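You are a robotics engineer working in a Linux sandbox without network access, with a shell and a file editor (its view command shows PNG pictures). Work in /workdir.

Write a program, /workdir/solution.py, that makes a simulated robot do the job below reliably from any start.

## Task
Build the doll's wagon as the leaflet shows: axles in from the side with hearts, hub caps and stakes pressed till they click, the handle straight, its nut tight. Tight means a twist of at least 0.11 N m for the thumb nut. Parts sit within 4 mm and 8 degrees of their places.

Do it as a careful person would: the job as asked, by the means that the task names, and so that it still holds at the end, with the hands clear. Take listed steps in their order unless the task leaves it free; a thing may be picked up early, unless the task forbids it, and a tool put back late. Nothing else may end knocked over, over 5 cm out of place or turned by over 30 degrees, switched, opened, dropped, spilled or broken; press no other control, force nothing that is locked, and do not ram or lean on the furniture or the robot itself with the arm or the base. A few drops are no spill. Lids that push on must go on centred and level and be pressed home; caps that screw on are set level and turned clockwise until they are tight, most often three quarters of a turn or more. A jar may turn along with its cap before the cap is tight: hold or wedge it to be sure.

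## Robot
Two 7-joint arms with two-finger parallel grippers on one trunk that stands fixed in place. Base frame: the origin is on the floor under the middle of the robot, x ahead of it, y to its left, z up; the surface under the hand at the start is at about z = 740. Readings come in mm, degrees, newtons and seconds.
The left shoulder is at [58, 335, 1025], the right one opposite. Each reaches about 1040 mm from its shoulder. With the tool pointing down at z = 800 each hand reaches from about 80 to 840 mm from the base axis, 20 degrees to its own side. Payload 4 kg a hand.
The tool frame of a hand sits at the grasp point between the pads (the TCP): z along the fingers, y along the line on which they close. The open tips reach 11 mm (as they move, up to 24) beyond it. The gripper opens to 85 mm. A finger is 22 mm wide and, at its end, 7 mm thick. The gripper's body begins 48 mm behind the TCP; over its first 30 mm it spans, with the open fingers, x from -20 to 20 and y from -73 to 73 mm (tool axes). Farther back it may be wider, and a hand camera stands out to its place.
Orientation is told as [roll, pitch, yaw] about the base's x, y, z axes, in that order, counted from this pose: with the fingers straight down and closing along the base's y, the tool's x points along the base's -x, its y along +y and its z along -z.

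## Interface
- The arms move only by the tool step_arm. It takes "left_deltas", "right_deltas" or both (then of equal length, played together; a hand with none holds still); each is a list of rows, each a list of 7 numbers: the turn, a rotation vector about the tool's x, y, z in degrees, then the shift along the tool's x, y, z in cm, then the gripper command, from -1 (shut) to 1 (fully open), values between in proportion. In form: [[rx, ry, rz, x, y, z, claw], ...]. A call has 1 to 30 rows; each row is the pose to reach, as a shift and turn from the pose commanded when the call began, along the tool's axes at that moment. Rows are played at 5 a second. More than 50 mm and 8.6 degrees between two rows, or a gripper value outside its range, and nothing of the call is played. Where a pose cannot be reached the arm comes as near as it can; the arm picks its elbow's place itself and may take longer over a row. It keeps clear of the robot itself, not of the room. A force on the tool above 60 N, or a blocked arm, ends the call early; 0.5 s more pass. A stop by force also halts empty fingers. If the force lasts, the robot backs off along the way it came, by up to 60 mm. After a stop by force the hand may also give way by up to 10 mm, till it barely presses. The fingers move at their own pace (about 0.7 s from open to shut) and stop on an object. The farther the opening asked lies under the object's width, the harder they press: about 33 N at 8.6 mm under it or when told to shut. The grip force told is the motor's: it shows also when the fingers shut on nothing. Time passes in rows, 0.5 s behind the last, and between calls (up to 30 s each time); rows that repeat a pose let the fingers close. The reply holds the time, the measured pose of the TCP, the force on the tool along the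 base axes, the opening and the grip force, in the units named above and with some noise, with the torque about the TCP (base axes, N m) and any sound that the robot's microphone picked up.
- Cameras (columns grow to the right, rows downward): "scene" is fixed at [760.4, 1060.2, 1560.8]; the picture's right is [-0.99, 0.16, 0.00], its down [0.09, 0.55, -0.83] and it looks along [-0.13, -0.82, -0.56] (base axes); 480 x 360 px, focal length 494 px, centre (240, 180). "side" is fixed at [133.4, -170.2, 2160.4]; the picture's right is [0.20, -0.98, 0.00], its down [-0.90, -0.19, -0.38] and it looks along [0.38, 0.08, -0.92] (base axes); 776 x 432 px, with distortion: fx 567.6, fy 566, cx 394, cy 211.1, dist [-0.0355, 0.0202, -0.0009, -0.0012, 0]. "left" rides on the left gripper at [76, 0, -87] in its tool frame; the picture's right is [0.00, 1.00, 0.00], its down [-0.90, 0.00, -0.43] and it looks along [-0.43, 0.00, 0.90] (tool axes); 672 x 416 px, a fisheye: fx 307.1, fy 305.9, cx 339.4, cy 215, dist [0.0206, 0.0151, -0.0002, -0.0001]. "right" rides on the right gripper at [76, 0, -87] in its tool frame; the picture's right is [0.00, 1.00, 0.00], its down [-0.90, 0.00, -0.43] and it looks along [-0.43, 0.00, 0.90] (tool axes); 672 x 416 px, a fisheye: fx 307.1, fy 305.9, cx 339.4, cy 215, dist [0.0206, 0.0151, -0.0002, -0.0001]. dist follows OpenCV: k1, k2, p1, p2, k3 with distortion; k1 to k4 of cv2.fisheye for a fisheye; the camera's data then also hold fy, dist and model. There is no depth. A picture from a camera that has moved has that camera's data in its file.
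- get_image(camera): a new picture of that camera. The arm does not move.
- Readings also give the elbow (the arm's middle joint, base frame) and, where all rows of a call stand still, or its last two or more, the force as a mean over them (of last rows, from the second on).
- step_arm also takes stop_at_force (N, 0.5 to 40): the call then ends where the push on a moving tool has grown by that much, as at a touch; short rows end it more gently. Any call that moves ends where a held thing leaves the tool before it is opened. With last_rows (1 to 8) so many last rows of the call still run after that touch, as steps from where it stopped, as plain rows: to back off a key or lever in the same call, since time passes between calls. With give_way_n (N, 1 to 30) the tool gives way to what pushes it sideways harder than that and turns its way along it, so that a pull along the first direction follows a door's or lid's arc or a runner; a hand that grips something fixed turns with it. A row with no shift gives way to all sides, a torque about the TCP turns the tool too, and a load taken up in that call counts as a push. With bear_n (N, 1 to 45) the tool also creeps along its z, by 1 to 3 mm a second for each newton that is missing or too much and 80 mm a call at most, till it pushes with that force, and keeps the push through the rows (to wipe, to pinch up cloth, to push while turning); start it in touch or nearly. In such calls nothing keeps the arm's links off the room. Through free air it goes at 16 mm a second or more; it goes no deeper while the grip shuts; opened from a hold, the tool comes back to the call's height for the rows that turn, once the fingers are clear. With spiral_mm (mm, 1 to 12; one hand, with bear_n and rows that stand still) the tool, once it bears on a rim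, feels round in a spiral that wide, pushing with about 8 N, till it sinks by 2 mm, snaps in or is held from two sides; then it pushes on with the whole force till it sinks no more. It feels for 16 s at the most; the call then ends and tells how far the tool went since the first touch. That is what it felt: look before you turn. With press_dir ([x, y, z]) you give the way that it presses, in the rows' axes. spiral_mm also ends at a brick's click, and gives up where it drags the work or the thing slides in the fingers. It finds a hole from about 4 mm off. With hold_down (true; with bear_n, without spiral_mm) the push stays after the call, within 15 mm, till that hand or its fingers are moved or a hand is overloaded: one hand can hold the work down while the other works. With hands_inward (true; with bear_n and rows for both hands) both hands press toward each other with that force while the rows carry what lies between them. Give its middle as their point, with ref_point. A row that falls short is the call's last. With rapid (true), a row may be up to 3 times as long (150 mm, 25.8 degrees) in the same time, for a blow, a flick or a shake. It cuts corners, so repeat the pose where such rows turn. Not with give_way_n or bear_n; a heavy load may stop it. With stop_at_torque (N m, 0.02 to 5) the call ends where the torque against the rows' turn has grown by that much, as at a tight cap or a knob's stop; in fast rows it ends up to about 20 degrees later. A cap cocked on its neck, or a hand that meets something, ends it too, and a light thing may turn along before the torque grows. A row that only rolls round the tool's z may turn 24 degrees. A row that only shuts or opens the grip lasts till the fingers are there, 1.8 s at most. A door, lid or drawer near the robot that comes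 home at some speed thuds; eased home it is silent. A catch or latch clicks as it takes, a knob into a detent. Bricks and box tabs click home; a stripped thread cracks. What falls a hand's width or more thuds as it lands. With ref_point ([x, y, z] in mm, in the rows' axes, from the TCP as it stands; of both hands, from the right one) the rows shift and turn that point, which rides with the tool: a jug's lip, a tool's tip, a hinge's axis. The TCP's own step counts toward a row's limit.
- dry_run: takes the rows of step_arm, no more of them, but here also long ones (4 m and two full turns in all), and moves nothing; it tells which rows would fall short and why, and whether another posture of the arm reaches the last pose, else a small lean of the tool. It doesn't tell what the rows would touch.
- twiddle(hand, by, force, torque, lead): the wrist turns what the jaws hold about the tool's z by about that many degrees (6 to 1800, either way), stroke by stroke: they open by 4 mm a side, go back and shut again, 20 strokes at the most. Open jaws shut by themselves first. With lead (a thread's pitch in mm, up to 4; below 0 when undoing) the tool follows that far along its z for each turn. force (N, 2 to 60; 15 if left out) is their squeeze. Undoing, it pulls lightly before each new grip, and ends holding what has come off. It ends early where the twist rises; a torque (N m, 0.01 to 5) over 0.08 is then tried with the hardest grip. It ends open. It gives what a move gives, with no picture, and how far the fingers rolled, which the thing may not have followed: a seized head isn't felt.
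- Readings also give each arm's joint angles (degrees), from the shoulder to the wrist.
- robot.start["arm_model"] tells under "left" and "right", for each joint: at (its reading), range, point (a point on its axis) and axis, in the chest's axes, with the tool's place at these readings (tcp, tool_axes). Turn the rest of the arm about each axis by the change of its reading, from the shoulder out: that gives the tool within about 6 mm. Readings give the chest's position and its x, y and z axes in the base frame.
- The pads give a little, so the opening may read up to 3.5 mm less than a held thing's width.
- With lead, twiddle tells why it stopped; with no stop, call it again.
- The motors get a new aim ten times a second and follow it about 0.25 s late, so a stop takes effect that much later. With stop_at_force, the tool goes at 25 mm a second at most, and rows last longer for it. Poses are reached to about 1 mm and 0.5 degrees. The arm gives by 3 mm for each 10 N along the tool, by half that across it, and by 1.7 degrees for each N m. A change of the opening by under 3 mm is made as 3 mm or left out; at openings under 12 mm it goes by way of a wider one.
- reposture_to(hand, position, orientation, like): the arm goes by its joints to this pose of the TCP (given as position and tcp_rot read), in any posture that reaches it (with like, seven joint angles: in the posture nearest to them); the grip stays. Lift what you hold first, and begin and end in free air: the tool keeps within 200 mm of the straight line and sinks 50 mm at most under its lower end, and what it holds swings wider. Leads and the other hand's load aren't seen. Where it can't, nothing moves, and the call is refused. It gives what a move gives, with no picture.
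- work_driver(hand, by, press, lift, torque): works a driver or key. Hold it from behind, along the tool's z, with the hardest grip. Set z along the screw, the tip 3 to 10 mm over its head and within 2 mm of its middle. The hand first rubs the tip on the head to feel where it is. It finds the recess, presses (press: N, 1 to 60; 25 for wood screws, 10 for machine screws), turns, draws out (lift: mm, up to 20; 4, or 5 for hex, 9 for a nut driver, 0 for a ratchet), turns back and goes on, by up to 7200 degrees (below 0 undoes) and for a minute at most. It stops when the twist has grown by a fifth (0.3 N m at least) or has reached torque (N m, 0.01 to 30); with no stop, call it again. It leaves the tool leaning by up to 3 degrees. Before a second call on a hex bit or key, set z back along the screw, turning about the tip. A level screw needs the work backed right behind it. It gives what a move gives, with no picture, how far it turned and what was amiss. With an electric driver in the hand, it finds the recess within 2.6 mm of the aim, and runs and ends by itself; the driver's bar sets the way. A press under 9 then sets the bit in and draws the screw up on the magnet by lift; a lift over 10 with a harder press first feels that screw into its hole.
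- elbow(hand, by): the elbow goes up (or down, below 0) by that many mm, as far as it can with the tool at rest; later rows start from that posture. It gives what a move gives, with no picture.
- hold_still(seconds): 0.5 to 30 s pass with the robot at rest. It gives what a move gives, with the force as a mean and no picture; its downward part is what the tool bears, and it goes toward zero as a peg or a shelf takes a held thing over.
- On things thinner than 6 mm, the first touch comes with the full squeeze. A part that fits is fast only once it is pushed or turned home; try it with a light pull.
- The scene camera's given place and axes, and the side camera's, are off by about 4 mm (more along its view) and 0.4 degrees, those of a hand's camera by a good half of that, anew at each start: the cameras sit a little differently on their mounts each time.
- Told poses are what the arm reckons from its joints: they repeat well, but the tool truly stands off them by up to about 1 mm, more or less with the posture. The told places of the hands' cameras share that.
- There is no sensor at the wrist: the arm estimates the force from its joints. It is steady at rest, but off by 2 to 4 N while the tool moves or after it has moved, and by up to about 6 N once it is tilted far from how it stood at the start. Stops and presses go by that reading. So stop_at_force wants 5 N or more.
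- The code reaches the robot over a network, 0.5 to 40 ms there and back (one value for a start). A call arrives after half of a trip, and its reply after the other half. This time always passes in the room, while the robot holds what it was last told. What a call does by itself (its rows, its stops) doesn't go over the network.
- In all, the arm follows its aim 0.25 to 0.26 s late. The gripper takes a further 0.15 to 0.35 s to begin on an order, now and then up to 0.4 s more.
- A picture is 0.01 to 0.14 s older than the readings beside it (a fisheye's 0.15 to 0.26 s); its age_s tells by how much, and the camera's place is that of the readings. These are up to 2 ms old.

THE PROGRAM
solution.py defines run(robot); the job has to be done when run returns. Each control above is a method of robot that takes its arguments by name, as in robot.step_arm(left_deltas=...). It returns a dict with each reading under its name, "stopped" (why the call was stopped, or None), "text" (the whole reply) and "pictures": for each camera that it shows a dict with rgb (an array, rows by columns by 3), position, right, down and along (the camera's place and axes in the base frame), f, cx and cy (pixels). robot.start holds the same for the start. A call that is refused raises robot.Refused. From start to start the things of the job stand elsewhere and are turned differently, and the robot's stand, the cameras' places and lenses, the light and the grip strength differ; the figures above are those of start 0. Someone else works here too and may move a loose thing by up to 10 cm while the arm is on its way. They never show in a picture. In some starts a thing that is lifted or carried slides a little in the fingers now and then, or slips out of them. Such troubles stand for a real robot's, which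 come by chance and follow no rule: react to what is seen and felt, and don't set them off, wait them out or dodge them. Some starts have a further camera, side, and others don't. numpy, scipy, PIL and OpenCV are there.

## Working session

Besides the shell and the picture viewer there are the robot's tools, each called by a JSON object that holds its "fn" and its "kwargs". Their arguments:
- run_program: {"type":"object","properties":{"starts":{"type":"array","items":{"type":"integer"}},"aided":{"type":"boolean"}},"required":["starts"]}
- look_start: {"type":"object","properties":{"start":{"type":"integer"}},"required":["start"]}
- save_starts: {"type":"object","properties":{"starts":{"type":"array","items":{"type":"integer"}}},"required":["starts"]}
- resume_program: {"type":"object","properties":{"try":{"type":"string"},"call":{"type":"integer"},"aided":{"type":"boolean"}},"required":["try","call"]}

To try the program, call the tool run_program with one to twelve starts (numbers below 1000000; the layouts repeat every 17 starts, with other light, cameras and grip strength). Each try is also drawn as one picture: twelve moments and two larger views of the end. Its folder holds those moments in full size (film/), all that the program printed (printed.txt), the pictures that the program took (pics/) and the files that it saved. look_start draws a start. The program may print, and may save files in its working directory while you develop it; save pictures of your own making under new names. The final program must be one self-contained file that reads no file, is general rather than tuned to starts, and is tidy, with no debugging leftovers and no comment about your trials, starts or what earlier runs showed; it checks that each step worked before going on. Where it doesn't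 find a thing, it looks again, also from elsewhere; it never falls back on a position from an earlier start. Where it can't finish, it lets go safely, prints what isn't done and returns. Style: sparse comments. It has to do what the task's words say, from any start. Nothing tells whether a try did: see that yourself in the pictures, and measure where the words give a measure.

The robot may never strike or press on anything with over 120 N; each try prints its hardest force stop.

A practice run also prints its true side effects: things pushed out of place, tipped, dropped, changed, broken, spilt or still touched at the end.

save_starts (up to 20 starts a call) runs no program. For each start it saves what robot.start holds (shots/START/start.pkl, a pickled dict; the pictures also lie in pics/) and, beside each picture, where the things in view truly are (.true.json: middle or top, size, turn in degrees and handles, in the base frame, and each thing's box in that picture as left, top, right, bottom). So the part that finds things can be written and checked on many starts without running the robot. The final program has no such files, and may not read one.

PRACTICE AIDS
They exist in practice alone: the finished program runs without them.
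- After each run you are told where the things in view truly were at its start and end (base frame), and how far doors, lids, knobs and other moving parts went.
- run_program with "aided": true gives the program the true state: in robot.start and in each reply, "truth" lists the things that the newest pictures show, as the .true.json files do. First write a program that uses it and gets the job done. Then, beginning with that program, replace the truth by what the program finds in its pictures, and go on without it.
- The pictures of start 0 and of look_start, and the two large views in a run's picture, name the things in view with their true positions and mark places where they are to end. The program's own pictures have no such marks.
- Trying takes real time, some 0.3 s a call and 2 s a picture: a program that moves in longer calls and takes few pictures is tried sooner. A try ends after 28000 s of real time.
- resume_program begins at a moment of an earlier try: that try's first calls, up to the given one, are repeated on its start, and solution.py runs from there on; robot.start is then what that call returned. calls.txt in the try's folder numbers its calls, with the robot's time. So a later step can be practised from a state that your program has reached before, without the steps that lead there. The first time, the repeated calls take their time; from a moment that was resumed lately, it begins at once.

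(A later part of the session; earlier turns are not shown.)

```bash
cd /workdir && cat src/f_handle.py
```

```text
# ---------------------------------------------------------------- handling

HOVER = shift(0, 0, -65)
TILTS = (0, 15, -15, 25, -30, 35, 45, 53, 60)
SQUARE, ENDS, ASKEW = (0, 180), (90, 270), (30, -30, 50, -50, 150, 210, 130, 230)
LEVEL = (140, 180, 180)

# How each kind may be held: the point, the width there, how far under it the tips go, the turns of the closing
# line from its y axis and, if the hold will do to fit it, the least, best and most angle from its z to the tool's.
HOLDS = {
    "wheel": [((0, 0, -6), 56, depth, [0], (40, 90, 95)) for depth in (9, 5)],
    "axle": [((0, 0, z), 6, depth, [0], (57, 68, 92)) for depth in (10, 5.5) for z in (-90, -112)],
    "cap": [((0, 0, -6.5), 17.6, 5.2, [0], (33, 45, 55)), ((0, 0, -11.5), 17.6, 9, [0], (70, 90, 95))],
    "stake": [((0, 0, -15), 17, 6, [0], None), ((0, 0, -34), 9.8, 4.6, [0], (36, 45, 55)),
              ((0, 0, -15), 17, 2.5, [0], None), ((0, 0, -24), 48, 4.5, ENDS, None),
              ((0, 0, -15), 17, 6, ASKEW[:4], None)],
    "long rail": [((x, 0, 5), 22, 3.3, SQUARE, LEVEL) for x in (0, 25, -25)]
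                 + [((x, 0, 5), 22, 3.3, SQUARE + ASKEW, None) for x in (0, 55, -55)],
    "short rail": [((0, 0, 5), 22, 3.3, SQUARE, LEVEL)] + [((x, 0, 5), 22, 3.3, SQUARE + ASKEW, None) for x in (0, 35, -35)],
    "handle": [((x, 0, 4.5), 22, 2.8, SQUARE + ASKEW, None) for x in (50, 20)]
              + [((2, 0, 4.5), 22, 2.8, SQUARE, LEVEL), ((94, 0, 4.5), 48, 2.8, SQUARE, None)],
    "nut": [((0, 0, 7), 24.2, 5, [0], None), ((0, 0, 7), 24.2, 0, [0], (177, 180, 180))],
}
EDGE_HOLDS = [((x, y, 5), 10, 2, SQUARE, None) for x in (0, 25, -25) for y in (5, -5)]
ROLLS = {"axle": (0, 10, -10, 20, -20), "wheel": (0, 12, -12)}
TIP_UP = shift(25) @ about((0, 0, -18), turn(Y * 14))
DETOURS = {"axle": [shift(0, 0, -50), TIP_UP]}
# What has fallen the wrong way up is let go aslant, so that it topples.
ASLANT = {"cap": LIES["cap"][2][0], "nut": shift(-3.5, 0, 5.5) @ turn(Y * 30),
          **dict.fromkeys(FLATS[:2], shift(0, 3, 8.5) @ turn(X * 50))}
FITTERS = {"wheel": ["left"], "axle": ["left"], "cap": ["left"], "handle": ["left"], "nut": ["right"]}


class Grip:
    """Where the tool is, in a thing's frame, when the finger tips reach `beyond` past a point of it."""

    def __init__(self, point, along, camera, width, beyond, spare=14, aside=0.0):
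        self.T = self.held = frame(point, along, camera) @ shift(aside, 0, beyond - tip_of(width))
        self.width, self.opening, self.twin, self.penalty = width, min(width + spare, 85), np.eye(4), 0.0

    def stages(self):
        """Openings, with the tool's pose for each. The tips sink as they close, so to sweep a flat thing
        square the hand starts low and rises."""
        if self.held is self.T:
            return [(self.opening, self.T)]
        widths = np.linspace(self.opening, self.width, 5)
        return [(w, self.T @ shift(0, 0, tip_of(self.width) - tip_of(to))) for w, to in zip(widths, widths[1:])]


CARRY = [Grip((-62, 0, -56), Z, s * Y, 22, 30, 20) for s in (1, -1)]
DRAW = [Grip((x, 0, -35), -Z, s * X, 24, 5) for x in (124, 160) for s in (1, -1)]


def leaning(down, toward, tilt):
    """The tool's z and x with the camera toward `toward` and that side tilted up."""
    c, s = np.cos(np.radians(tilt)), np.sin(np.radians(tilt))
    return c * down + s * toward, c * toward - s * down


def pinch(pose, point, width, depth, skew, tilt, spare):
    """A grip with a level closing line whose lowest corner is `depth` under the point."""
    c, s = np.cos(np.radians(tilt)), abs(np.sin(np.radians(tilt)))
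    aside = np.clip(11 - depth * s, 0, 11) * min(1, abs(tilt) / 30)
    toward = spin(Z, skew) @ unit(np.cross(Z, pose[:3, 1 if abs(pose[2, 1]) < 0.7 else 2]))
    along, camera = leaning(-Z, toward, tilt) @ pose[:3, :3]
    return Grip(point, along, camera, width, (depth - (11 - aside) * s) / c, spare, aside * np.sign(tilt))


def twins(kind, T):
    """The poses that a thing cannot be told from T in; a round thing's have their y axis level."""
    if kind in FLATS:
        return [T] if kind == "handle" else [T, T @ turn(Z * 180)]
    poses = [T] + {"wheel": [T @ OVER], "nut": [T @ shift(0, 0, 14) @ OVER]}.get(kind, [])
    if abs(T[2, 2]) > 0.9:
        return [frame(P[:3, 3], P[:3, 2], spin(Z, a)[0]) for P in poses for a in range(0, 360, 15)]
    return [frame(P[:3, 3], P[:3, 2], s * Z) for P in poses for s in (1, -1)]


def awry(kind, T):
    return T[2, 2] > 0.8 if kind == "cap" else kind in ASLANT and abs(T[2, 2]) < 0.7


def grips(kind, T, fitting):
    """The grips on a thing that lies at T; with `fitting`, only those that will do to fit it."""
    for pose in twins(kind, T)[:1 if kind in FLATS else None]:
        holds = [hold for hold in (HOLDS[kind] if abs(pose[2, 1]) < 0.7 else EDGE_HOLDS) if hold[-1] or not fitting]
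        for rank, (point, width, depth, skews, slants) in enumerate(holds):
            depth = min(depth, put(pose, point)[2] - TABLE - 1.4)
            for skew, tilt, tight, roll in itertools.product(skews, TILTS, (False, True), ROLLS.get(kind, [0])):
                askew = skew in ASKEW
                spare = (7 if tight else 14) + (8 if width > 50 else 0) + (abs(wrap(2 * skew)) / 2.7 if askew else 0)
                if depth < 0 or fitting and askew or skew in ENDS and abs(pose[2, 2]) > 0.7:
                    continue
                grip = pinch(pose, point, width, depth, skew, tilt, spare)
                grip.twin = inv(T) @ pose @ turn(Z * roll)
                grip.penalty = 0.2 * rank + 0.6 * tight + 1.5 * askew + abs(roll) / 25
                slant = angle(grip.T[:3, 2], Z)
                if askew:
                    grip.held = pinch(pose, point, width, depth, 180 * round(skew / 180), tilt, spare).T
                if not fitting or slants[0] <= slant <= slants[2]:
                    grip.penalty += abs(slant - slants[1]) / 40 if fitting else abs(tilt) / 60
                    yield grip


class Handler(Finder):
    """Takes things, puts them down and keeps the work place clear."""

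    def __init__(self, robot):
        super().__init__(robot)
        self.zones, self.daring, self.dice = {}, 0.0, np.random.default_rng(1)

    def loose(self, *kinds):
        return [t for t in self.of(*kinds) if t.on is None and not t.lost]

    def fitters(self, kind):
        return [h for h in self.hands if h.name in FITTERS.get(kind, [h.name])]

    def stance(self, hand, T, opening, obstacles, bound=np.inf):
        """The cost of coming to T along the tool and leaving so."""
        cost = self.cost(hand, T, opening, obstacles)
        return cost + self.cost(hand, T @ HOVER, opening, obstacles) if cost < bound else np.inf

    def takes(self, thing, hands, options, where=None, more=()):
        """The (cost, hand, grip) by which a thing can be taken where it is, or at `where`."""
        start = thing.pose() if where is None else where
        around = {hand: self.obstacles(hand, [thing]) + self.bulk(thing, start) + list(more) for hand in hands}
        for grip in sorted(options, key=lambda g: g.penalty):
            for hand in hands:
                cost = grip.penalty + self.stance(hand, start @ grip.twin @ grip.stages()[0][1], grip.opening, around[hand])
                if cost < np.inf:
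                    squared = [(s, start @ grip.twin @ grip.T @ inv(grip.held)) for s in thing.solids]
                    sweeps = grip.held is not grip.T and separation(squared, self.clutter(thing), 0) < 0
                    yield cost + 2 * sweeps + self.daring * self.dice.random(), hand, grip

    def ease(self, thing, where, more=()):
        """What it costs to take a thing from a place so that it can be fitted."""
        takes = self.takes(thing, self.fitters(thing.kind), grips(thing.kind, where, True), where, more)
        return min((take[0] for take in itertools.islice(takes, 4)), default=8)

    def plan(self, thing, takes, goals, crowd=()):
        """The best (cost, hand, grip, goal) to bring a thing to one of the goals, or None."""
        best, known = (np.inf,), {}
        around = {hand: self.obstacles(hand, [thing]) + list(crowd) for hand in self.hands}
        for cost, hand, grip in sorted(takes, key=lambda take: take[0]):
            for goal in goals if cost < best[0] else ():
                T = goal @ grip.held
                key = hand, grip.opening, *np.round(T[:3] * [20, 20, 20, 1]).ravel()
                if key not in known:
                    known[key] = self.stance(hand, T, grip.opening, around[hand], best[0] - cost)
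                    known[key] += self.daring * self.dice.random() + 0.8 * max(hand.side * T[1, 2], 0)
                    if any(hand.posture(goal @ P @ grip.held, 1)[1] >= 1 for P in DETOURS.get(thing.kind, [])):
                        known[key] = np.inf
                if cost + known[key] < best[0]:
                    best = cost + known[key], hand, grip, goal
        return best if best[0] < np.inf else None

    def reach(self, hand, thing, grip, give=FLAT):
        """Brings the open fingers round a thing, by sight, and shuts them."""
        self.grip(hand, max(grip.opening, 55))
        self.travel(hand, thing.pose() @ grip.T @ HOVER)
        view, before = self.look(hand), thing.middle()
        if not thing.rides(self.body) and self.has_moved(self.body, [view]):
            self.body.lost = True
            raise Trouble("the wagon is not where it was")
        thing.misses += [thing.pieces()] * (thing.on is None and thing is not self.body)
        if not self.check(thing, [view], give, least=0.55) or norm(thing.middle() - before) > (12 if thing.on else 7):
            thing.lost = thing.on is None
            raise Trouble(f"the {thing.kind} is not where it was")
        for stage, (opening, place) in enumerate(grip.stages()):
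            T = thing.pose() @ place
            self.grip(hand, opening)
            if stage == 0:
                self.settle(hand, T @ shift(0, 0, -35))
            if self.line(hand, T, 10, stop_at_force=12) and norm(hand.T[:3, 3] - T[:3, 3]) > 3:
                thing.lost = thing.on is None
                raise Trouble(f"the fingers met something at the {thing.kind}")
        self.grip(hand, 0)
        if not -4.5 < hand.width - grip.width < (3 if grip.held is grip.T else 20):
            self.grip(hand, grip.opening)
            thing.lost = thing.on is None
            raise Trouble(f"the fingers missed the {thing.kind}")
        thing.misses = []

    def take(self, hand, thing, grip, lift=True):
        for rider in self.load(thing):
            rider.T = inv(grip.twin) @ rider.T if rider.on is thing else rider.T
        thing.T = thing.T @ grip.twin
        self.reach(hand, thing, grip)
        error = inv(hand.T) @ thing.pose() @ grip.T
        thing.on, thing.propped = hand, False
        thing.T = shift(error[0, 3], 0, error[2, 3]) @ turn(Y * turn_of(error)[1]) @ inv(grip.held)
        hand.opening, hand.held = grip.opening, grip.held
        if lift:
            self.lift(hand, 60)

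    def lift(self, hand, height):
        def fine(T):
            q, strain = hand.posture(T)
            return strain < 1 and separation(hand.pieces(T, q=q), self.other(hand).pieces(), 15) >= 15

        above = shift(0, 0, height) @ hand.aim
        if not fine(above):
            self.settle(hand, shift(0, 0, 20) @ hand.aim)
            drawn_in = (self.raised(hand, above, 0) or [above])[0]
            above = drawn_in if fine(drawn_in) else hand.aim @ shift(0, 0, 20 - height)
        if self.line(hand, above, 15):
            raise Trouble("stopped while lifting")
        hand.free = hand.aim

    def let_go(self, hand, back=HOVER):
        self.grip(hand, hand.opening)
        self.line(hand, hand.aim @ back)
        hand.busy, hand.free = False, hand.aim

    def set_down(self, hand, thing, goal):
        T = goal @ inv(thing.T)
        self.travel(hand, shift(0, 0, 45) @ T, steady=thing is self.body or len(self.load(thing)) > 1)
        self.line(hand, shift(0, 0, 8) @ T, 10, stop_at_force=12)
        self.line(hand, shift(0, 0, -1) @ T, 4, stop_at_force=8)
        self.leave(hand, thing, goal)

    def leave(self, hand, thing, goal):
        thing.on, thing.T = None, goal
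        self.let_go(hand)
        self.grip(hand, max(hand.opening, 55))
        topples = thing.kind in ASLANT and abs(goal[2, 2]) < 0.9
        thing.lost = topples or not self.check(thing, [self.look(hand)], least=0.55)
        if thing.lost:
            self.locate(thing)

    def upright(self):
        return self.body.pose()[2, 2] > 0.9

    def bring(self, goals):
        """Carries the wagon or, once it is on its wheels, draws it by the tongue to one of these places."""
        body, upright = self.body, self.upright()
        choice = self.plan(body, self.takes(body, self.idle(), DRAW if upright else CARRY), goals)
        if choice is None:
            raise Trouble("the wagon cannot be moved")
        _, hand, grip, goal = choice
        self.take(hand, body, grip, lift=not upright)
        if not upright:
            return self.set_down(hand, body, goal)
        self.line(hand, goal @ inv(body.T), 6)
        self.leave(hand, body, body.pose())

    def spots(self, thing, movers):
        """Poses on the table, outside the work zones, where a thing has room; the best first."""
        cell, corner = 4.0, np.array([100, self.middle - 700])
        free = np.ones((250, 350), np.uint8)
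        for solid, T in self.clutter(thing, *self.hands) + sum(self.zones.values(), []):
            cells = ((put(T, solid.corners)[:, :2] - corner) / cell).astype(np.int32)
            cv2.fillConvexPoly(free, cv2.convexHull(cells[:, ::-1].copy()), 0)
        room = cv2.distanceTransform(free, cv2.DIST_L2, 5) * cell
        grid = np.array(list(itertools.product(range(290, 760, 20), self.middle + np.arange(-480, 500, 20))))
        spans = [np.min([abs(norm(grid - h.shoulder[:2], axis=1) - 480) for h in hands], 0)
                 for hands in (movers, self.fitters(thing.kind))]
        far = sum(np.maximum(span - 130, 0) / 100 + 9 * (span > 250) for span in spans)
        far = far + norm(grid - thing.middle()[:2], axis=1) / 600
        options = []
        laden = int(len(self.load(thing)) > 1)
        shape = np.vstack([put(T, s.skin) for s, T in self.bulk(thing, shift())])
        lies = [(lie, len(yaws) > 1) for lie, _, yaws in LIES[thing.kind][laden:2 if thing.kind == "cap" else laden + 1]]
        for rank, (lie, turns) in enumerate([(ASLANT[thing.kind], True)] if awry(thing.kind, thing.pose()) else lies):
            for yaw in range(0, 360, 30) if turns else [0]:
                skin = put(turn(Z * yaw) @ lie, shape)[::3, :2]
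                gap = room[tuple(((grid[:, None] + skin - corner) / cell).astype(int).T)].min(0)
                score = far + 12 / np.minimum(gap + 0.1, 45) + 9 * (gap < 16) + 0.3 * self.dice.random(len(grid))
                options += [(score[i] + 0.1 * rank, level(*grid[i], yaw) @ lie) for i in np.argsort(score)[:12] if score[i] < 9]
        return [T for _, T in sorted(options, key=lambda option: option[0])]

    def place_for(self, thing, takes):
        """The plan to put a thing where it is out of the way and easy to take for fitting, or None."""
        zones = sum(self.zones.values(), [])
        takes = sorted(takes, key=lambda take: take[0])
        slants = [(hand, *grip.T[2, :3].round(1)) for _, hand, grip in takes]
        takes = [take for i, take in enumerate(takes) if i < 12 or slants.index(slants[i]) == i]
        best = np.inf, None
        for rank, spot in enumerate(self.spots(thing, {hand for _, hand, _ in takes}) if takes else []):
            if best[0] < 1.2 + rank / 15 + self.daring or rank > 70:
                break
            ease = self.ease(thing, spot, zones)
            choice = ease < best[0] and self.plan(thing, takes, twins(thing.kind, spot))
            if choice and ease + (choice[0] - takes[0][0]) / 2 < best[0]:
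                best = ease + (choice[0] - takes[0][0]) / 2, choice
        return best[1]

    def move_aside(self, thing):
        """Moves a thing to a better place or, where it is hemmed in, one of its neighbours."""
        near = {t: separation(t.pieces(), thing.pieces(), 70) for t in self.loose(*HOLDS) if t is not thing}
        neighbours = sorted((t for t in near if near[t] < 70 and t.kind not in ("wheel", "axle")), key=near.get)
        for mover in self.burden(thing) + [thing] + neighbours:
            if mover is thing or self.daring or not self.burden(mover):
                takes = list(self.takes(mover, self.idle(), grips(mover.kind, mover.pose(), False)))
                choice = self.place_for(mover, takes)
                if choice:
                    _, hand, grip, goal = choice
                    self.take(hand, mover, grip)
                    return self.set_down(hand, mover, goal)
        if self.drag(thing):
            return
        home, away = self.body.pose(), self.room_for(thing)
        thing.lost = not away or self.daring > 2
        if not away:
            raise Trouble(f"the {thing.kind} cannot be taken")
        self.bring(away)
        self.locate(thing)
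        self.move_aside(thing)
        self.bring([home])

    def drags(self, thing):
        """The (cost, hand, pose, way) to draw a thing, with the shut tips on top of it, to where it can be gripped."""
        start, others = thing.pose(), self.clutter(thing)
        around = {hand: self.obstacles(hand, [thing]) for hand in self.idle()}
        skin = np.vstack([put(T, s.skin) for s, T in thing.pieces()])
        points = {(x, y, z) for (x, _, z), *_ in HOLDS[thing.kind] for y in (0, 8, -8)[:3 if thing.kind in FLATS else 1]}
        tops = [(*p[:2], skin[norm((skin - p)[:, :2], axis=1) < 16, 2].max(initial=p[2]) + tip_of(0))
                for p in put(start, sorted(points))]
        tools = [(self.stance(hand, T, 0, around[hand]) + norm((T[:3, 3] - thing.middle())[:2]) / 30, hand, T)
                 for hand in around for T in (frame(top, -Z, spin(Z, a)[0]) for top in tops for a in range(0, 360, 45))]
        tools = sorted((tool for tool in tools if tool[0] < np.inf), key=lambda tool: tool[0])[:12]
        least = separation(self.bulk(thing), others, 0) - 1.5
        for by in (far * spin(Z, a)[0] for far in (15, 30) for a in range(0, 360, 30) if tools):
            if all(separation(self.bulk(thing, shift(*by * s) @ start), others, 0) >= least for s in (0.3, 0.6, 1)):
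                where = shift(*by) @ start
                takes = itertools.islice(self.takes(thing, self.idle(), grips(thing.kind, where, False), where), 4)
                ease = min((take[0] for take in takes), default=np.inf)
                for cost, hand, T in tools if ease < np.inf else ():
                    yield ease + cost + self.cost(hand, shift(*by) @ T, 0, around[hand]), hand, T, by

    def drag(self, thing):
        """Draws a hemmed-in thing free; True if it moved."""
        cost, hand, T, by = min(self.drags(thing), key=lambda drag: drag[0], default=[np.inf] * 4)
        if cost == np.inf:
            return False
        before = thing.middle()
        self.grip(hand, 0)
        self.travel(hand, T @ HOVER)
        self.settle(hand, shift(0, 0, 6) @ T)
        self.line(hand, shift(0, 0, -5) @ T, 1.5, stop_at_force=5)
        self.line(hand, shift(*by - Z) @ hand.aim, 3, stop_at_force=15)
        self.lift(hand, 60)
        self.locate(thing)
        return norm(thing.middle() - before) > 4

    def room_for(self, thing):
        """Places to which the wagon can slide to get clear of a thing that it hems in."""
        wagon, others = self.bulk(self.body), self.clutter(self.body)

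        def gap(by, pieces):
            return separation([(s, shift(*by) @ P) for s, P in wagon], pieces, 70)

        least = min(gap(0 * X, others), 4) - 1.5
        for far in (80, 140, 200) * int(gap(0 * X, thing.pieces()) < 50):
            ways = [by for by in (far * spin(Z, a)[0] for a in range(0, 360, 20)) if gap(by, thing.pieces()) >= 70
                    and all(gap(by * s, others) >= least for s in np.linspace(0.1, 1, 8))]
            if ways:
                return [shift(*by) @ self.body.pose() for by in ways]
        return []

    def burden(self, thing):
        """The things that lean on a flat one."""
        return [t for t in self.loose(*HOLDS) if thing.kind in FLATS and t.propped and t.middle()[2] > thing.middle()[2]
                and separation(t.pieces(), thing.pieces(), 4) < 4]

    def clear(self, zone):
        for _ in range(20):
            inside = [t for t in self.loose("stake", "cap", "nut", *FLATS) if separation(t.pieces(), zone, 0) < 0]
            if not inside:
                return
            self.move_aside(min(inside, key=lambda t: t.kind in FLATS))
        raise Trouble("the work place cannot be cleared")

    def choose(self, things, goals, crowd=()):
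        """The best (thing, hand, grip, goal) for fitting one of the things, or None."""
        plans = {t: self.plan(t, self.takes(t, self.fitters(t.kind), grips(t.kind, t.pose(), True)), goals, crowd)
                 for t in things if t.kind in ("axle", "wheel") or not t.propped and not self.burden(t)}
        thing = min(filter(plans.get, plans), key=lambda t: plans[t][0], default=None)
        return thing and (thing, *plans[thing][1:])

    def fetch(self, kind, goals, crowd=(), among=None):
        """Takes a thing of a kind so that it can be brought to one of the goals; returns hand, thing and goal."""
        for _ in range(5):
            things = sorted(among or self.loose(kind), key=lambda t: (t.propped, len(self.burden(t))))
            choice = self.choose(things, goals, crowd)
            if choice:
                thing, hand, grip, goal = choice
                self.take(hand, thing, grip)
                return hand, thing, goal
            if things:
                self.move_aside(things[self.dice.integers(len(things)) if self.daring else 0])
        raise Trouble(f"no {kind} can be brought to its place")

    def drop_off(self, hand, thing):
        """Puts down what a hand still holds: at a free place if it can, else straight down."""
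        grip = Grip((0, 0, 0), Z, X, 0, 0, hand.opening)
        grip.held = inv(thing.T)
        choice = thing is not self.body and self.place_for(thing, [(0, hand, grip)])
        if choice and not self.daring > 2:
            self.set_down(hand, thing, choice[3])
            thing.lost = True
            return
        self.line(hand, shift(0, 0, TABLE + 25 - hand.T[2, 3]) @ hand.aim, 8, stop_at_force=8)
        self.lose(hand)
        self.let_go(hand)

    def free_hands(self, keep=()):
        for hand in self.hands:
            if not self.load(hand) and hand.claw == -1 and hand.width > 1.5:
                self.grip(hand, min(hand.width + 14, 85))
            if norm(hand.T[:3, 3] - hand.free[:3, 3]) > 5 and not self.body.rides(hand):
                self.line(hand, hand.free, 12)
            hand.busy = False
        for thing in self.things:
            if thing.on in self.hands and thing not in keep:
                self.drop_off(thing.on, thing)
```

```bash
cd /workdir && cat src/d_rig.py src/z_run.py
```

```text
def pointing(yaw, tilt=0.0):
    """The tool pointing down, turned by yaw and tilted with its camera side up."""
    return turn(Z * yaw) @ turn(Y * (180 + tilt))


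def eased(count):
    """Shares of a way for its rows: evenly spaced but for a gentle start and end."""
    pace = np.minimum(np.minimum(np.arange(count + 3) + 1, np.arange(count + 3)[::-1] + 1) / 2.5, 1)
    return np.cumsum(pace) / pace.sum()


def rows_for(A, B, step=38.0):
    return int(max(norm(B[:3, 3] - A[:3, 3]) / step, norm(turn_of(inv(A) @ B)) / min(7.0, step / 2))) + 1


TOP = Thing("table", shift(), solids=[box((180, 1100), (-1000, 1500), (TABLE - 40, TABLE))])
WALL = -535
TRUNK = Thing("trunk", shift(), solids=[box((-200, 150), (-480, 480), (0, 830)), box((-200, 90), (-90, 90), (0, 1700))])


def furniture(block):
    """The walls, the leaflets and the chair kit, which stand round the four-hole block."""
    leaflets = [Solid([(x, y, z) for x, z in ((42, 0), (183, 265), (245, 0)) for y in ys], "paper")
                for ys in ((-180, 252), (588, 1020))]
    return Thing("room", shift(*block.T[:3, 3]), solids=leaflets + [
        box((-900, 400), (-900, WALL), (-700, 1500)), box((250, 600), (-900, 1500), (-700, 1500)),
        box((-220, -120), (476, 666), (0, 160), "rods"), box((-230, 42), (600, 1100), (0, 30))])


class Rig:
    """The two arms in the room: moving without touching, and looking."""

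    def __init__(self, robot):
        self.robot = robot
        self.hands = self.left, self.right = [Hand(robot.start, name) for name in ("left", "right")]
        self.things, self.fixed, self.clicks = [], [TRUNK], 0

    def call(self, control, **arguments):
        try:
            reply = getattr(self.robot, control)(**arguments)
        except self.robot.Refused as refusal:
            raise Trouble(f"a move was refused: {refusal}") from None
        if control != "get_image":
            for hand in self.hands:
                hand.read(reply)
            self.clicks += str(reply.get("heard")).count("snap")
        return reply

    def other(self, hand):
        return self.right if hand is self.left else self.left

    def idle(self):
        return [hand for hand in self.hands if not hand.busy]

    def load(self, hand):
        return [t for t in self.things if t.rides(hand)]

    def bulk(self, thing, where=None):
        """The pieces of a thing and of all that rides on it, where it is or at another pose."""
        move = shift() if where is None else where @ inv(thing.pose())
        return [(s, move @ P) for t in self.load(thing) for s, P in t.pieces()]

    def scene(self):
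        return [t for t in self.things if not t.lost] + self.fixed[1:]

    def lose(self, hand):
        for thing in self.load(hand):
            if thing.on is hand or thing.on.kind == "axle":
                thing.move_to(None)
                thing.lost = True

    def clutter(self, *skip):
        return [p for t in self.scene() + [TRUNK] if not any(t.rides(s) for s in skip) for p in t.pieces()]

    def obstacles(self, hand, skip=()):
        """What the hand has to miss; an idle other hand counts as parked."""
        other = self.other(hand)
        return self.clutter(hand, *skip) + (other.pieces() if other.busy else other.parked)

    def cost(self, hand, T, width, obstacles):
        """How bad it is for the hand to be at T; infinite if it cannot be."""
        q, strain = hand.posture(T, 1)
        if strain >= 1:
            return np.inf
        pieces = hand.pieces(T, width, q)
        gap = separation(pieces, obstacles, 10)
        return np.inf if gap < 1 or separation(pieces, TOP.pieces(), 1) < 0.5 else strain + 3 / gap - 0.3

    def play(self, paths, **options):
        """Moves each hand through its poses; returns why they stopped short, if they did."""
        for first in range(0, len(next(iter(paths.values()))), 28):
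            parts = {hand: [hand.aim] + poses[first:first + 28] for hand, poses in paths.items()}
            rows = {f"{hand.name}_deltas": [[*map(float, turn_of(D)), *map(float, D[:3, 3] / 10), hand.claw]
                                            for D in inv(hand.aim) @ part[1:]] for hand, part in parts.items()}
            reply = self.call("step_arm", **rows, **options)
            touched = "force on the tool changed" in (reply["stopped"] or "")
            for hand, part in parts.items():
                if touched:
                    fine = [between(A, B, s) for A, B in zip(part, part[1:]) for s in np.linspace(0, 1, 12)]
                    hand.aim = min(fine, key=lambda T: norm(T[:3, 3] - hand.T[:3, 3]))
                elif reply["stopped"] or f"{hand.name} hand out of reach" in reply["text"]:
                    hand.aim = hand.T
                else:
                    hand.aim = part[-1]
            for hand in self.hands:
                gone = f"({hand.name} hand): the held thing left" in (reply["stopped"] or "")
                if self.load(hand) and hand.claw == -1 and (gone or hand.width < 1.5):
                    self.lose(hand)
                    raise Trouble(f"something slipped from the {hand.name} hand")
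            if reply["stopped"]:
                return reply["stopped"]
        return None

    def lines(self, goals, step, **options):
        shares = eased(max(rows_for(hand.aim, T, step) for hand, T in goals.items()))
        return self.play({hand: [between(hand.aim, T, s) for s in shares] for hand, T in goals.items()}, **options)

    def line(self, hand, T, step=25.0, **options):
        return self.lines({hand: T}, step, **options)

    def settle(self, hand, T):
        if self.line(hand, T, 20):
            raise Trouble("the arm was stopped")

    def grip(self, hand, width):
        hand.claw = float(np.clip(width / 42.5 - 1, -1, 1))
        self.play({hand: [hand.aim] * 3})

    def leg(self, hand, A, qa, B, qb, steady):
        """Poses and postures from A to B: by the joints, or `steady`, turning only about the vertical."""
        if steady:
            rough = (qb - qa) @ (hand.signs * [1, 0, 0, 0, 0, 0, -1])
            yaw = rough + wrap(heading(B[:3, 1]) - heading(A[:3, 1]) - rough)
            unturned = about(B[:3, 3], turn(-Z * yaw)) @ B
            count = rows_for(A, unturned, 30) + int(abs(yaw) / 6.5)
            poses = [between(A, unturned, s) for s in eased(count)]
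            poses = [about(T[:3, 3], turn(Z * yaw * s)) @ T for T, s in zip(poses, eased(count))]
            postures = [hand.joints(T) for T in poses]
            if any(hand.strain(q) > 1.1 for q in postures) or abs(np.diff([qa, *postures], axis=0))[:, 6].max() > 90:
                return None
            return poses, postures
        rough = [hand.forward(qa + (qb - qa) * s)[0] for s in np.linspace(0, 1, 9)]
        count = int(max(rows_for(a, b, 38 / 10) for a, b in zip(rough, rough[1:])) * 0.8) + 1
        count = max(count, int(max(norm(turn_of(inv(a) @ b)) for a, b in zip(rough, rough[1:])) * 8 / 7) + 1)
        postures = [qa + (qb - qa) * s for s in eased(count)]
        return [hand.forward(q)[0] for q in postures[:-1]] + [B], postures

    def raised(self, hand, T, height):
        """A pose over T, drawn in toward the shoulder as far as need be, and its posture."""
        inward = unit((hand.shoulder - T[:3, 3]) * [1, 1, 0])
        for pull in (0, 50, 100, 160, -60):
            above = shift(*inward * pull + Z * height) @ T
            q, strain = hand.posture(above)
            if strain < 1:
                return above, q
        return None

    def way(self, hand, T, steady, obstacles):
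        """The legs of the first clear way to T, or None."""
        start, goal = (hand.T, hand.q), (T, hand.posture(T)[0])
        load = [(s, inv(hand.T) @ P) for t in self.load(hand) for s, P in t.pieces()]

        def gap(P, q):
            return separation(hand.pieces(P, hand.span(), q) + [(s, P @ G) for s, G in load], obstacles, 20)

        ends = [(gap(P, q) - 1.5, P[:3, 3]) for P, q in (start, goal)]
        if ends[1][0] < -3:
            return None
        turned = shift(*-T[:3, 3]) @ T if steady else pointing(hand.side * np.clip(160 - goal[1][6], 20, 300))
        routes = [[]] + [[self.raised(hand, P, h) for P, h in ((hand.T, a), (T, b)) if h]
                         for a, b in ((60, 0), (0, 60), (60, 60), (130, 0), (0, 130), (130, 130), (220, 220))]
        routes += [route[:1] + [self.raised(hand, shift(x, y * hand.side, 1010) @ turned, 0)] + route[1:]
                   for x, y in ((470, 140), (470, 400)) for route in ([], routes[3], routes[6])]
        out = [self.raised(hand, shift(x, 130 * hand.side) @ P, 50) for P in (hand.T, T) for x in (0, -90, 90)]
        routes += [[stop] for stop in out] + [[a, b] for a in out[:3] for b in routes[2] + out[3:4]]
        for care, route in itertools.product((1.0, 0.4), routes):
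            if any(stop is None for stop in route):
                continue
            stops = [start, *route, goal]
            legs = [self.leg(hand, *a, *b, steady) for a, b in zip(stops, stops[1:])]
            if all(legs) and all(gap(P, q) >= min(18 * care, *(min(g, g * care) + care * norm(P[:3, 3] - p) / 5 for g, p in ends))
                                 for leg in legs for P, q in zip(*leg)):
                return legs
        return None

    def travel(self, hand, T, steady=False):
        other = self.other(hand)
        q = hand.posture(T)[0]
        if q is None:
            raise NoWay("a place is out of reach")
        obstacles = self.clutter(hand) + TOP.pieces()
        near = not other.busy and separation(hand.pieces(T, 85, q), other.pieces(), 130) < 130
        legs = None if near else self.way(hand, T, steady, obstacles + other.pieces())
        if legs is None and not other.busy:
            self.park(other)
            legs = self.way(hand, T, steady, obstacles + other.pieces())
        if legs is None:
            raise NoWay("no clear way")
        for poses, postures in legs:
            # The elbow wanders as the joints turn, so where a wall is or may be near, it is checked more often.
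            room = [p for t in self.fixed[1:] for p in t.pieces()]
            gap = min(separation(hand.pieces(P, 0, q)[-2:-1], room, 310 if room else 80) for P, q in zip(poses, postures))
            swing, drift = norm(np.diff(postures, axis=0), axis=1).sum(), np.clip(gap / 4, 15, 60)
            calls = min(int(swing / max(gap / 3.5, 15)) + 1, len(poses) // 2)
            for part in np.array_split(np.arange(len(poses)), calls):
                halfway = [between(hand.aim, poses[part[0]], 0.5)] * (rows_for(hand.aim, poses[part[0]], 48) > 1)
                stopped = self.play({hand: halfway + [poses[i] for i in part]})
                if stopped:
                    raise Trouble(f"stopped on the way: {stopped}")
                if norm(hand.forward(hand.q)[1][1] - hand.forward(postures[part[-1]])[1][1]) > drift:
                    self.reposture(hand, poses[part[-1]], postures[part[-1]])
                hand.aim = between(hand.aim, hand.T, 1 if norm(hand.aim[:3, 3] - hand.T[:3, 3]) > 1.3 else 0.3)
                hand.free = hand.aim

    def reposture(self, hand, T, q):
        angles = Rotation.from_matrix(T[:3, :3] * [-1, 1, -1]).as_euler("xyz", degrees=True)
        with contextlib.suppress(Trouble):
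            self.call("reposture_to", hand=hand.name, position=T[:3, 3].tolist(), orientation=angles.tolist(),
                      like=q.tolist())
            hand.aim = T

    def park(self, hand):
        if norm(hand.T[:3, 3] - hand.berth[:3, 3]) > 20:
            yaw = np.clip(180 - hand.q[6], 40, 320)
            other = self.other(hand)
            busy, other.busy = other.busy, True
            try:
                self.travel(hand, hand.berth @ pointing(hand.side * yaw))
            finally:
                other.busy = busy

    def make_way(self, hand):
        """Parks the other hand if it stands idle near this one."""
        other = self.other(hand)
        if not other.busy and separation(hand.pieces(), other.pieces(), 110) < 110:
            self.park(other)

    def look(self, hand):
        self.call("hold_still", seconds=0.5)
        return View(hand, self.call("get_image", camera=hand.name)["pictures"][hand.name], self.hands)

    def look_at(self, hand, point, distance, stances, aside=0.05):
        """Looks at a point, which is to lie `aside` from the picture's middle away from the fingers, from the first
        of the (yaw, tilt) stances that the arm can take with ease; from farther off if need be."""
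        obstacles, barred = self.obstacles(hand) + TOP.pieces(), []
        for far in np.multiply(distance, (1, 1.25, 1.55)):
            options = []
            for rank, (yaw, tilt) in enumerate(stances):
                T = pointing(yaw, tilt)
                T = shift(*point - put(T @ MOUNT, far * unit(Z - aside * Y))) @ T
                q, strain = hand.posture(T)
                options += [(strain + rank / len(stances) / 2, T, q)] * int(strain < 1)
            for _, T, q in sorted(options, key=lambda option: option[0]):
                if all(norm(T[:3, 3] - p) > 70 for p in barred):
                    if separation(hand.pieces(T, hand.span(), q), obstacles, 25) >= 25:
                        with contextlib.suppress(NoWay):
                            self.travel(hand, T)
                            return self.look(hand)
                        barred.append(T[:3, 3])
        return None


def run(robot):
    job = Builder(robot)
    trouble = job.attempt(job.survey) and job.attempt(job.survey) or job.attempt(job.choose_places)
    if trouble:
        print(f"Nothing is done: {trouble}.")
    else:
        job.build()
        job.attempt(job.free_hands)
        undone = [name for name, *_ in job.steps()]
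        print(f"Not done: {', '.join(undone)}." if undone else "The wagon is built.")
    for hand in job.hands:
        job.attempt(job.park, hand)
```

```bash
cd /workdir && sed -n 1,330p src/g_build.py
```

```text
# ---------------------------------------------------------------- building

HEART_SIDE, FAR_SIDE = -HALF_WIDTH, HALF_WIDTH
SEATED, HOME = -6.5, -9.0
RAILS = [("long rail", shift(0, y, 12)) for y in (-42, 42)] + [
    ("short rail", shift(x, 0, 22) @ turn(Z * 90)) for x in (-87, 87)]
TIGHT = 0.17
TAPS = [np.zeros(3)] + [r * spin(Z, a)[0] for r, first in ((1, 0), (2, 30)) for a in range(first, 360, 60)]

TONGUE_END = (158, 0, -35)
TONGUE = Grip(TONGUE_END, *leaning(Z, -X, 60), 24, 12, 20)
OUTLINE = np.vstack([s.corners for s in SHAPES["body"]]
                    + [put(shift(x, 0, AXLE_DEPTH + 2) @ turn(X * 90), SHAPES["wheel"][0].corners) for x in AXLES])
CROSSBAR = Grip((94, 0, 4.5), *leaning(-Z, -X, 40), 48, 9, 16)
ON_DECK = frame((-50, 0, tip_of(0)), -Z, -X)
UPRIGHT = shift(7, 0, -DECK) @ OVER     # the body after it is turned over, in its frame before that


def bore(x, y, way=1):
    """The pose of something on the line of an axle that points to the far side, or with way -1 back."""
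    return frame((x, y, AXLE_DEPTH), way * Y, -Z)


def bolster(x):
    return Grip((x, 28, -56), *leaning(Z, Y, -30), 22, 18, 20)


def spear(wheel, side, roll, depth):
    """An axle that far through a standing wheel; it points a little down, or the wheel would tip and jam on it."""
    way = side * unit(wheel.pose()[:3, 2] * [1, 1, 0])
    tip = wheel.middle() - 7 * way + 0.7 * Z + depth * (way - 0.087 * Z)
    return frame(tip, way - 0.14 * Z, Z) @ turn(Z * roll)


def tipped(degrees, gap=0.0, spun=True):
    """The wagon, held by its tongue and tipped up from where it lay upside down; `gap` over the table."""
    P = shift(-110 * spun) @ about(TONGUE_END, turn(Z * 180 * spun) @ turn(Y * degrees))
    return shift(0, 0, -gap - put(P, OUTLINE)[:, 2].max()) @ P


def buffer(x, y, camera):
    """The tool with its shut fingers across the line of an axle."""
    return frame((x, y, AXLE_DEPTH), Z, camera * Y) @ shift(0, 0, 8 - tip_of(0))


# For each stage of the upturned body: its best place, the room it needs, and poses the left and right hand must take.
FOOT = [box((-112, 112), (-67, 67), (-60, 0)), box((100, 182), (-22, 22), (-60, 0))]
STAGES = {
    "axles": ((490, -150, 0),
              FOOT + [box((-95, 95), (-165, -55), (-75, -13)), box((-85, 85), (-245, -55), (-110, -28))],
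              [buffer(x, -92, 1) for x in AXLES], [bolster(x).T for x in AXLES]),
    "wheels": ((490, -150, 180), FOOT + [box((-105, 105), (-125, 140), (-75, -11))],
               [buffer(x, 62, -1) for x in AXLES], [buffer(x, -92, -1) for x in AXLES]),
    "upright": ((480, -160, 90), [box((-130, 130), (-95, 95), (-120, 0)), box((130, 262), (-55, 55), (-70, 0))],
                [TONGUE.T, TONGUE.T @ HOVER, tipped(68, 40) @ TONGUE.T, tipped(90, 30) @ TONGUE.T,
                 UPRIGHT @ shift(*STUD) @ CROSSBAR.T, frame((94, 42, -125), Z, X)],
                [frame((149, 0, -70), Z, -X), frame((-80, 42, -125), Z, -X)]),
}


class Builder(Handler):
    """The steps of the leaflet."""

    def __init__(self, robot):
        super().__init__(robot)
        self.places, self.failures, self.fast, self.overview, self.inspected = {}, {}, set(), None, False

    def choose_places(self):
        """Picks for each stage a place within easy reach from which few parts have to be moved."""
        staying = self.loose("stake", "cap", "nut", *FLATS)
        for name, ((x, y, yaw), room, *poses) in STAGES.items():
            stored = [] if name == "upright" else self.of("wheel", "axle")
            fixed = [p for t in self.of("rack", "cradle", "block") + stored + self.fixed for p in t.pieces()]
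            options = []
            for dx, dy, turned in itertools.product(range(-60, 61, 20), range(-140, 101, 20), range(-20, 21, 10)):
                P = level(x + dx, y + dy, yaw + turned) @ OVER
                zone = [(s, P) for s in room]
                if separation(fixed, zone, 0) >= 0:
                    inside = [t for t in staying if separation(t.pieces(), zone, 0) < 0]
                    options.append((np.hypot(dx, dy) / 80 + abs(turned) / 30 + 0.5 * len(inside), P, inside))
            best = np.inf,
            for cost, P, inside in sorted(options, key=lambda option: option[0]):
                if cost < best[0]:
                    cost += sum(self.cost(h, P @ T, 40, fixed) for h, some in zip(self.hands, poses) for T in some)
                    best = min(best, (cost, P, inside), key=lambda option: option[0])
            if best[0] == np.inf:
                raise Trouble("there is no room to work")
            self.places[name], self.zones[name] = best[1], [(s, best[1]) for s in room]
            staying = [t for t in staying if t not in best[2]]

    def stage(self, name):
        """Clears the place of a stage and brings the body there."""
        body = self.body
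        if self.upright():
            self.zones = {name: [(s, body.pose() @ inv(UPRIGHT)) for s in STAGES["upright"][1]]}
            return self.clear(self.zones[name])
        self.zones = {key: self.zones[key] for key in itertools.dropwhile(name.__ne__, self.zones)}
        self.clear(self.zones[name])
        away = inv(self.places[name]) @ body.pose()
        there = self.bulk(body, self.places[name])
        under = [t for t in self.loose("wheel", "axle") if separation(self.bulk(t), there, 5) < 5]
        if max(norm(away[:3, 3]) / 12, norm(turn_of(away)) / 6) > (3 if under else 1) or body.propped:
            for thing in under:
                self.move_aside(thing)
            self.bring([self.places[name]])

    def see_body(self, hand):
        """Measures where the body stands, from well above."""
        body, before = self.body, self.body.middle()
        across = heading(body.pose()[:3, 1])
        stances = [(across + a + side, tilt) for tilt in (-5, 10, -20, 25) for a in (0, -20, 20, -45, 45) for side in (0, 180)]
        self.overview = self.look_at(hand, before + Z * 20, 250, stances, 0.22)
        if self.overview is None:
            raise Trouble("the wagon cannot be looked at")
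        if not self.check(body, [self.overview], least=0.62) or norm(body.middle() - before) > 3:
            body.lost = not self.recognise(body, [self.overview], before, 50)
        if body.lost or norm(body.middle() - before) > 25:
            raise Trouble("the wagon is not where it was")

    def both_views(self, hand, thing, T):
        """Brings a held thing to a pose; pictures of it by its own hand and, from aslant, by the other."""
        self.travel(hand, T @ inv(thing.T), steady=thing.kind == "axle")
        hand.busy = True
        ahead = heading(np.cross(hand.T[:3, 1], Z))
        turns = (90, 120, 60, 140, 40, 160, 20) if thing.kind in ("axle", "stake") else (45, 30, 65, 90, 0, 120, 150)
        stances = [(ahead + s * a, tilt) for tilt in (-22, -8, -34, 10) for a in turns for s in (1, -1)]
        other, spot = self.other(hand), T[:3, 3] - 15 * Z
        side = self.look(other) if other.busy else None
        if not side and len(self.load(thing)) > 1:
            side = self.look_at(other, spot, 235, stances[:6], 0.15)
        side = side or self.look_at(other, spot, 235, stances, 0.15)
        return [self.look(hand)] + [side] * bool(side)

    def in_hand(self, thing, views, target):
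        """Measures how a held thing, which may have slid in the fingers, stands to its target."""
        before = thing.T
        starts = [turn(Y * a) @ T for T in guesses(thing) + [shift(0, 0, 8) @ before] for a in (0, -7, 7)]
        snug = self.match(thing, views, SNUG, 8)[1]
        self.match_best(thing, starts, views, SLID, 12)
        gain = self.match(thing, views, SLID, 4)[1] - snug
        if gain < 9 + (0 if len(self.load(thing)) > 1 else 1.5 * norm((thing.T - before)[:3, 3])):
            thing.T = before
        if self.match(thing, views, SNUG, 8, target)[0] < 0.45:
            thing.T = before
            raise Trouble(f"the {thing.kind} sits askew in the fingers")

    def still_there(self, views):
        self.body.lost = self.doubt(self.body, views)
        if self.body.lost:
            raise Trouble("the wagon is not where it was")

    def present(self, hand, thing, place):
        """Brings a held thing to a place in the body's frame and measures both again there."""
        views = self.both_views(hand, thing, self.body.pose() @ place)
        self.still_there(views)
        self.in_hand(thing, views, self.body)

    def insert(self, hand, thing, goal, way, start, slack, spread=2.0):
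        """Slides a held thing `start` mm along `way` to its goal; where it butts, it tries round about.
        A helping hand gives way at each butt, so it is brought back."""
        self.make_way(hand)
        helper, across = self.other(hand), frame((0, 0, 0), way, np.roll(way, 1) + 0.1)
        stood, aim = helper.T, helper.aim
        for tap in TAPS:
            T = shift(*put(across, tap * spread)) @ goal @ inv(thing.T)
            self.settle(hand, shift(*-way * start) @ T)
            self.line(hand, T, 1.5, stop_at_force=5)
            if (T - hand.T)[:3, 3] @ way < slack:
                return
            helper.aim = shift(*(helper.T - stood)[:3, 3]) @ aim
            self.lines({hand: shift(*-way * (start + 4)) @ T, helper: aim}, 8)
        raise Trouble(f"the {thing.kind} does not go in")

    def release(self, hand, thing, place, back=HOVER):
        thing.on, thing.T = self.body, place
        self.let_go(hand, back)
        self.confirm(thing, [self.look(hand)])

    def sits(self, thing, views):
        place = thing.T
        seen = self.check(thing, views, (3, 3, 3, 4, 4, 4), 8, 0.45) and norm(put(thing.T - place, thing.centre)) < 5
        thing.T = place
        return seen

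    def confirm(self, thing, views):
        """Makes sure that a fitted part is at its place: if it is not seen there, that it lies nowhere else.
        A wheel may be anywhere along its axle."""
        place, expected = thing.T, thing.pose()
        if self.sits(thing, views) or self.sits(thing, self.watch(thing.middle(), distance=220)):
            return
        thing.move_to(None)
        try:
            self.locate(thing)
            off = put(inv(expected), thing.middle()) - thing.centre
            astray = norm(off * (1, 1, 0.15 if thing.kind == "wheel" else 1)) > 5
        except Trouble:
            astray = thing.kind == "wheel"
            print(f"a fitted {thing.kind} cannot be seen")
        if astray:
            self.fast.discard(thing)
            raise Trouble(f"the {thing.kind} is not at its place")
        thing.on, thing.T, thing.lost = self.body, place, False

    def confirm_rails(self):
        """Where a long rail has come off, the short ones over it have to come off too."""
        try:
            for rail in [t for t in self.of("long rail", "short rail") if t.on is self.body]:
                self.confirm(rail, [self.overview])
        finally:
            for rail in self.of("short rail") if self.loose("long rail") else ():
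                rail.propped |= rail.on is self.body
                rail.move_to(None)

    def part(self, kind, place):
        """The part that is fitted at a place of the body, or None."""
        return next((t for t in self.of(kind) if t.on is self.body and norm((t.T - place)[:3, 3]) < 15), None)

    def press(self, ways, most):
        """Pushes on with these hands, each its way, till something clicks."""
        clicks = self.clicks
        for _ in range(0, most, 2):
            stopped = self.lines({hand: shift(*2 * way) @ hand.aim for hand, way in ways.items()}, 2)
            if stopped or self.clicks > clicks or any(hand.force @ way < -50 for hand, way in ways.items()):
                break
        return self.clicks > clicks

    def wheel_on_axle(self):
        """An axle in the left hand, the wheel on it and where that stood; it is speared unless it is on already."""
        left = self.left
        for wheel in (t for t in self.of("wheel") if t.on in self.of("axle")):
            stood = wheel.pose()
            if wheel.on.on is None:
                self.fetch("axle", [self.body.pose() @ shift(0, 0, -60) @ bore(0, -70)], among=[wheel.on])
            return wheel.on, wheel, stood
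        around = self.obstacles(left, self.of("axle"))
        spears = []
        for roll, wheel, side in itertools.product((0, 15, -15), self.loose("wheel"), (1, -1)):
            path = [(solid, spear(wheel, side, roll, -12)) for solid in SHAPES["axle"]]
            if abs(wheel.pose()[2, 2]) < 0.15 and separation(path, around, 4) >= 4:
                spears.append((spear(wheel, side, roll, 25), wheel, side, roll))
        hemmed = [wheel for wheel in self.loose("wheel") if self.ease(wheel, wheel.pose()) > 1.5]
        goals = [goal for goal, wheel, *_ in spears if wheel in hemmed]
        if self.daring or not self.choose(self.loose("axle"), goals):
            goals = [goal for goal, *_ in spears]
        _, axle, goal = self.fetch("axle", goals)
        wheel, *how = next(rest for T, *rest in spears if T is goal)
        views = self.both_views(left, axle, shift(0, 0, 35) @ spear(wheel, *how, -25))
        wheel.lost = not any(self.check(wheel, views, (give, give, 0.1, 2, 2, 5), 2 * give) for give in (5, 12))
        if wheel.lost:
            raise Trouble("the wheel is not where it was")
        self.in_hand(axle, views, wheel)
        self.make_way(left)
        self.settle(left, spear(wheel, *how, -8) @ inv(axle.T))
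        through = spear(wheel, *how, 25) @ inv(axle.T)
        for _ in range(3):
            if not self.line(left, through, 2.5, stop_at_force=5) or norm((left.T - through)[:3, 3]) < 5:
                break
        else:
            self.line(left, spear(wheel, *how, -25) @ inv(axle.T), 5)
            wheel.lost = True
            raise Trouble("the axle does not go through the wheel")
        stood, wheel.on, wheel.T = wheel.T, axle, shift(0, 0, -18)
        self.line(left, left.aim @ axle.T @ turn(Z * -how[1]) @ TIP_UP @ turn(Z * how[1]) @ inv(axle.T), 5)
        self.lift(left, 70)
        return axle, wheel, stood

    def fit_axle(self, x):
        left, right, body = *self.hands, self.body
        self.stage("axles")
        self.see_body(right)
        axle, wheel, stood = self.wheel_on_axle()
        held = inv(axle.T)[2, 3] + 10
        self.travel(left, body.pose() @ shift(0, 0, -70) @ bore(40, -110) @ inv(axle.T) @ turn(Y * 5), steady=True)
        for by in (33, -36):
            self.settle(left, left.aim @ turn(Y * by))
        views = self.both_views(left, axle, body.pose() @ shift(0, 0, -30) @ bore(x, HEART_SIDE - 50))
        along = [shift(0, 0, z) for z in range(int(held), 0, 4)]
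        if self.match_best(wheel, along, views, (2, 2, 5, 8, 8, 0), 10)[0] < 0.4:
            wheel.on, wheel.T, wheel.lost = None, stood, True
            raise Trouble("the wheel is not on the axle")
        self.still_there(views)
        self.in_hand(axle, views, body)

        right.busy = True
        self.reach(right, body, bolster(x), STILL)
        right.opening, way, depth = 50, body.pose()[:3, 1], -inv(axle.T)[2, 3] - 38
        self.insert(left, axle, body.pose() @ bore(x, HEART_SIDE + depth), way, depth + 4, depth - 30)
        depth += (left.aim @ axle.T - body.pose() @ bore(x, HEART_SIDE + depth))[:3, 3] @ way
        pinched = (inv(body.pose()) @ left.aim @ inv(left.held))[1, 3] - HEART_SIDE
        for stroke in [(100 - depth) / 2] * 2:
            start = body.pose() @ bore(x, HEART_SIDE + pinched - stroke) @ left.held
            self.grip(left, 20)
            self.settle(left, start)
            self.grip(left, 0)
            self.line(left, shift(*way * stroke) @ start, 2.5, stop_at_force=10)
            depth += (left.aim - start)[:3, 3] @ way
        axle.move_to(body)
        wheel.move_to(body)
        self.let_go(left)
        axle.T, wheel.T = bore(x, HEART_SIDE - 14 + SHAFT), bore(x, HEART_SIDE - 7) @ shift(-1.5)
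        self.push_home(left, x, SHAFT - 14 - depth)
        self.lift(left, 60)
        left.busy = False
        self.let_go(right)
        self.see_body(right)
        for part in (axle, wheel):
            self.confirm(part, [self.overview])

    def behind(self, hand, x, gap):
        """The tool's pose with the shut fingers that far from the head of an axle that is home."""
        return self.body.pose() @ buffer(x, HEART_SIDE - 37 - gap, hand.side)

    def push_home(self, hand, x, out=0.0):
        """Pushes an axle that stands out by so much home with the shut fingers, which stay behind its head.
        After a mishap it may have slid out farther."""
        starts = [self.behind(hand, x, out + gap) for gap in ((60, 40, 20) if self.failures and not out else (20,))]
        start = next((T for T in starts if self.cost(hand, T, 0, self.obstacles(hand)) < 1), starts[-1])
        self.grip(hand, 0)
        self.travel(hand, shift(0, 0, 50) @ start)
        hand.busy = True
        self.settle(hand, start)
        for gap, pace, force in ((6, 5, 9), (0.5, 2, 6)):
            self.line(hand, self.behind(hand, x, gap), pace, stop_at_force=force)
        if norm((hand.T - self.behind(hand, x, 0))[:3, 3]) > 6:
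            raise Trouble("the axle does not slide home")

    def slip_on(self, kind, x, y, start, slack):
        """Puts a wheel or a cap on the far end of an axle, which the right hand backs."""
```

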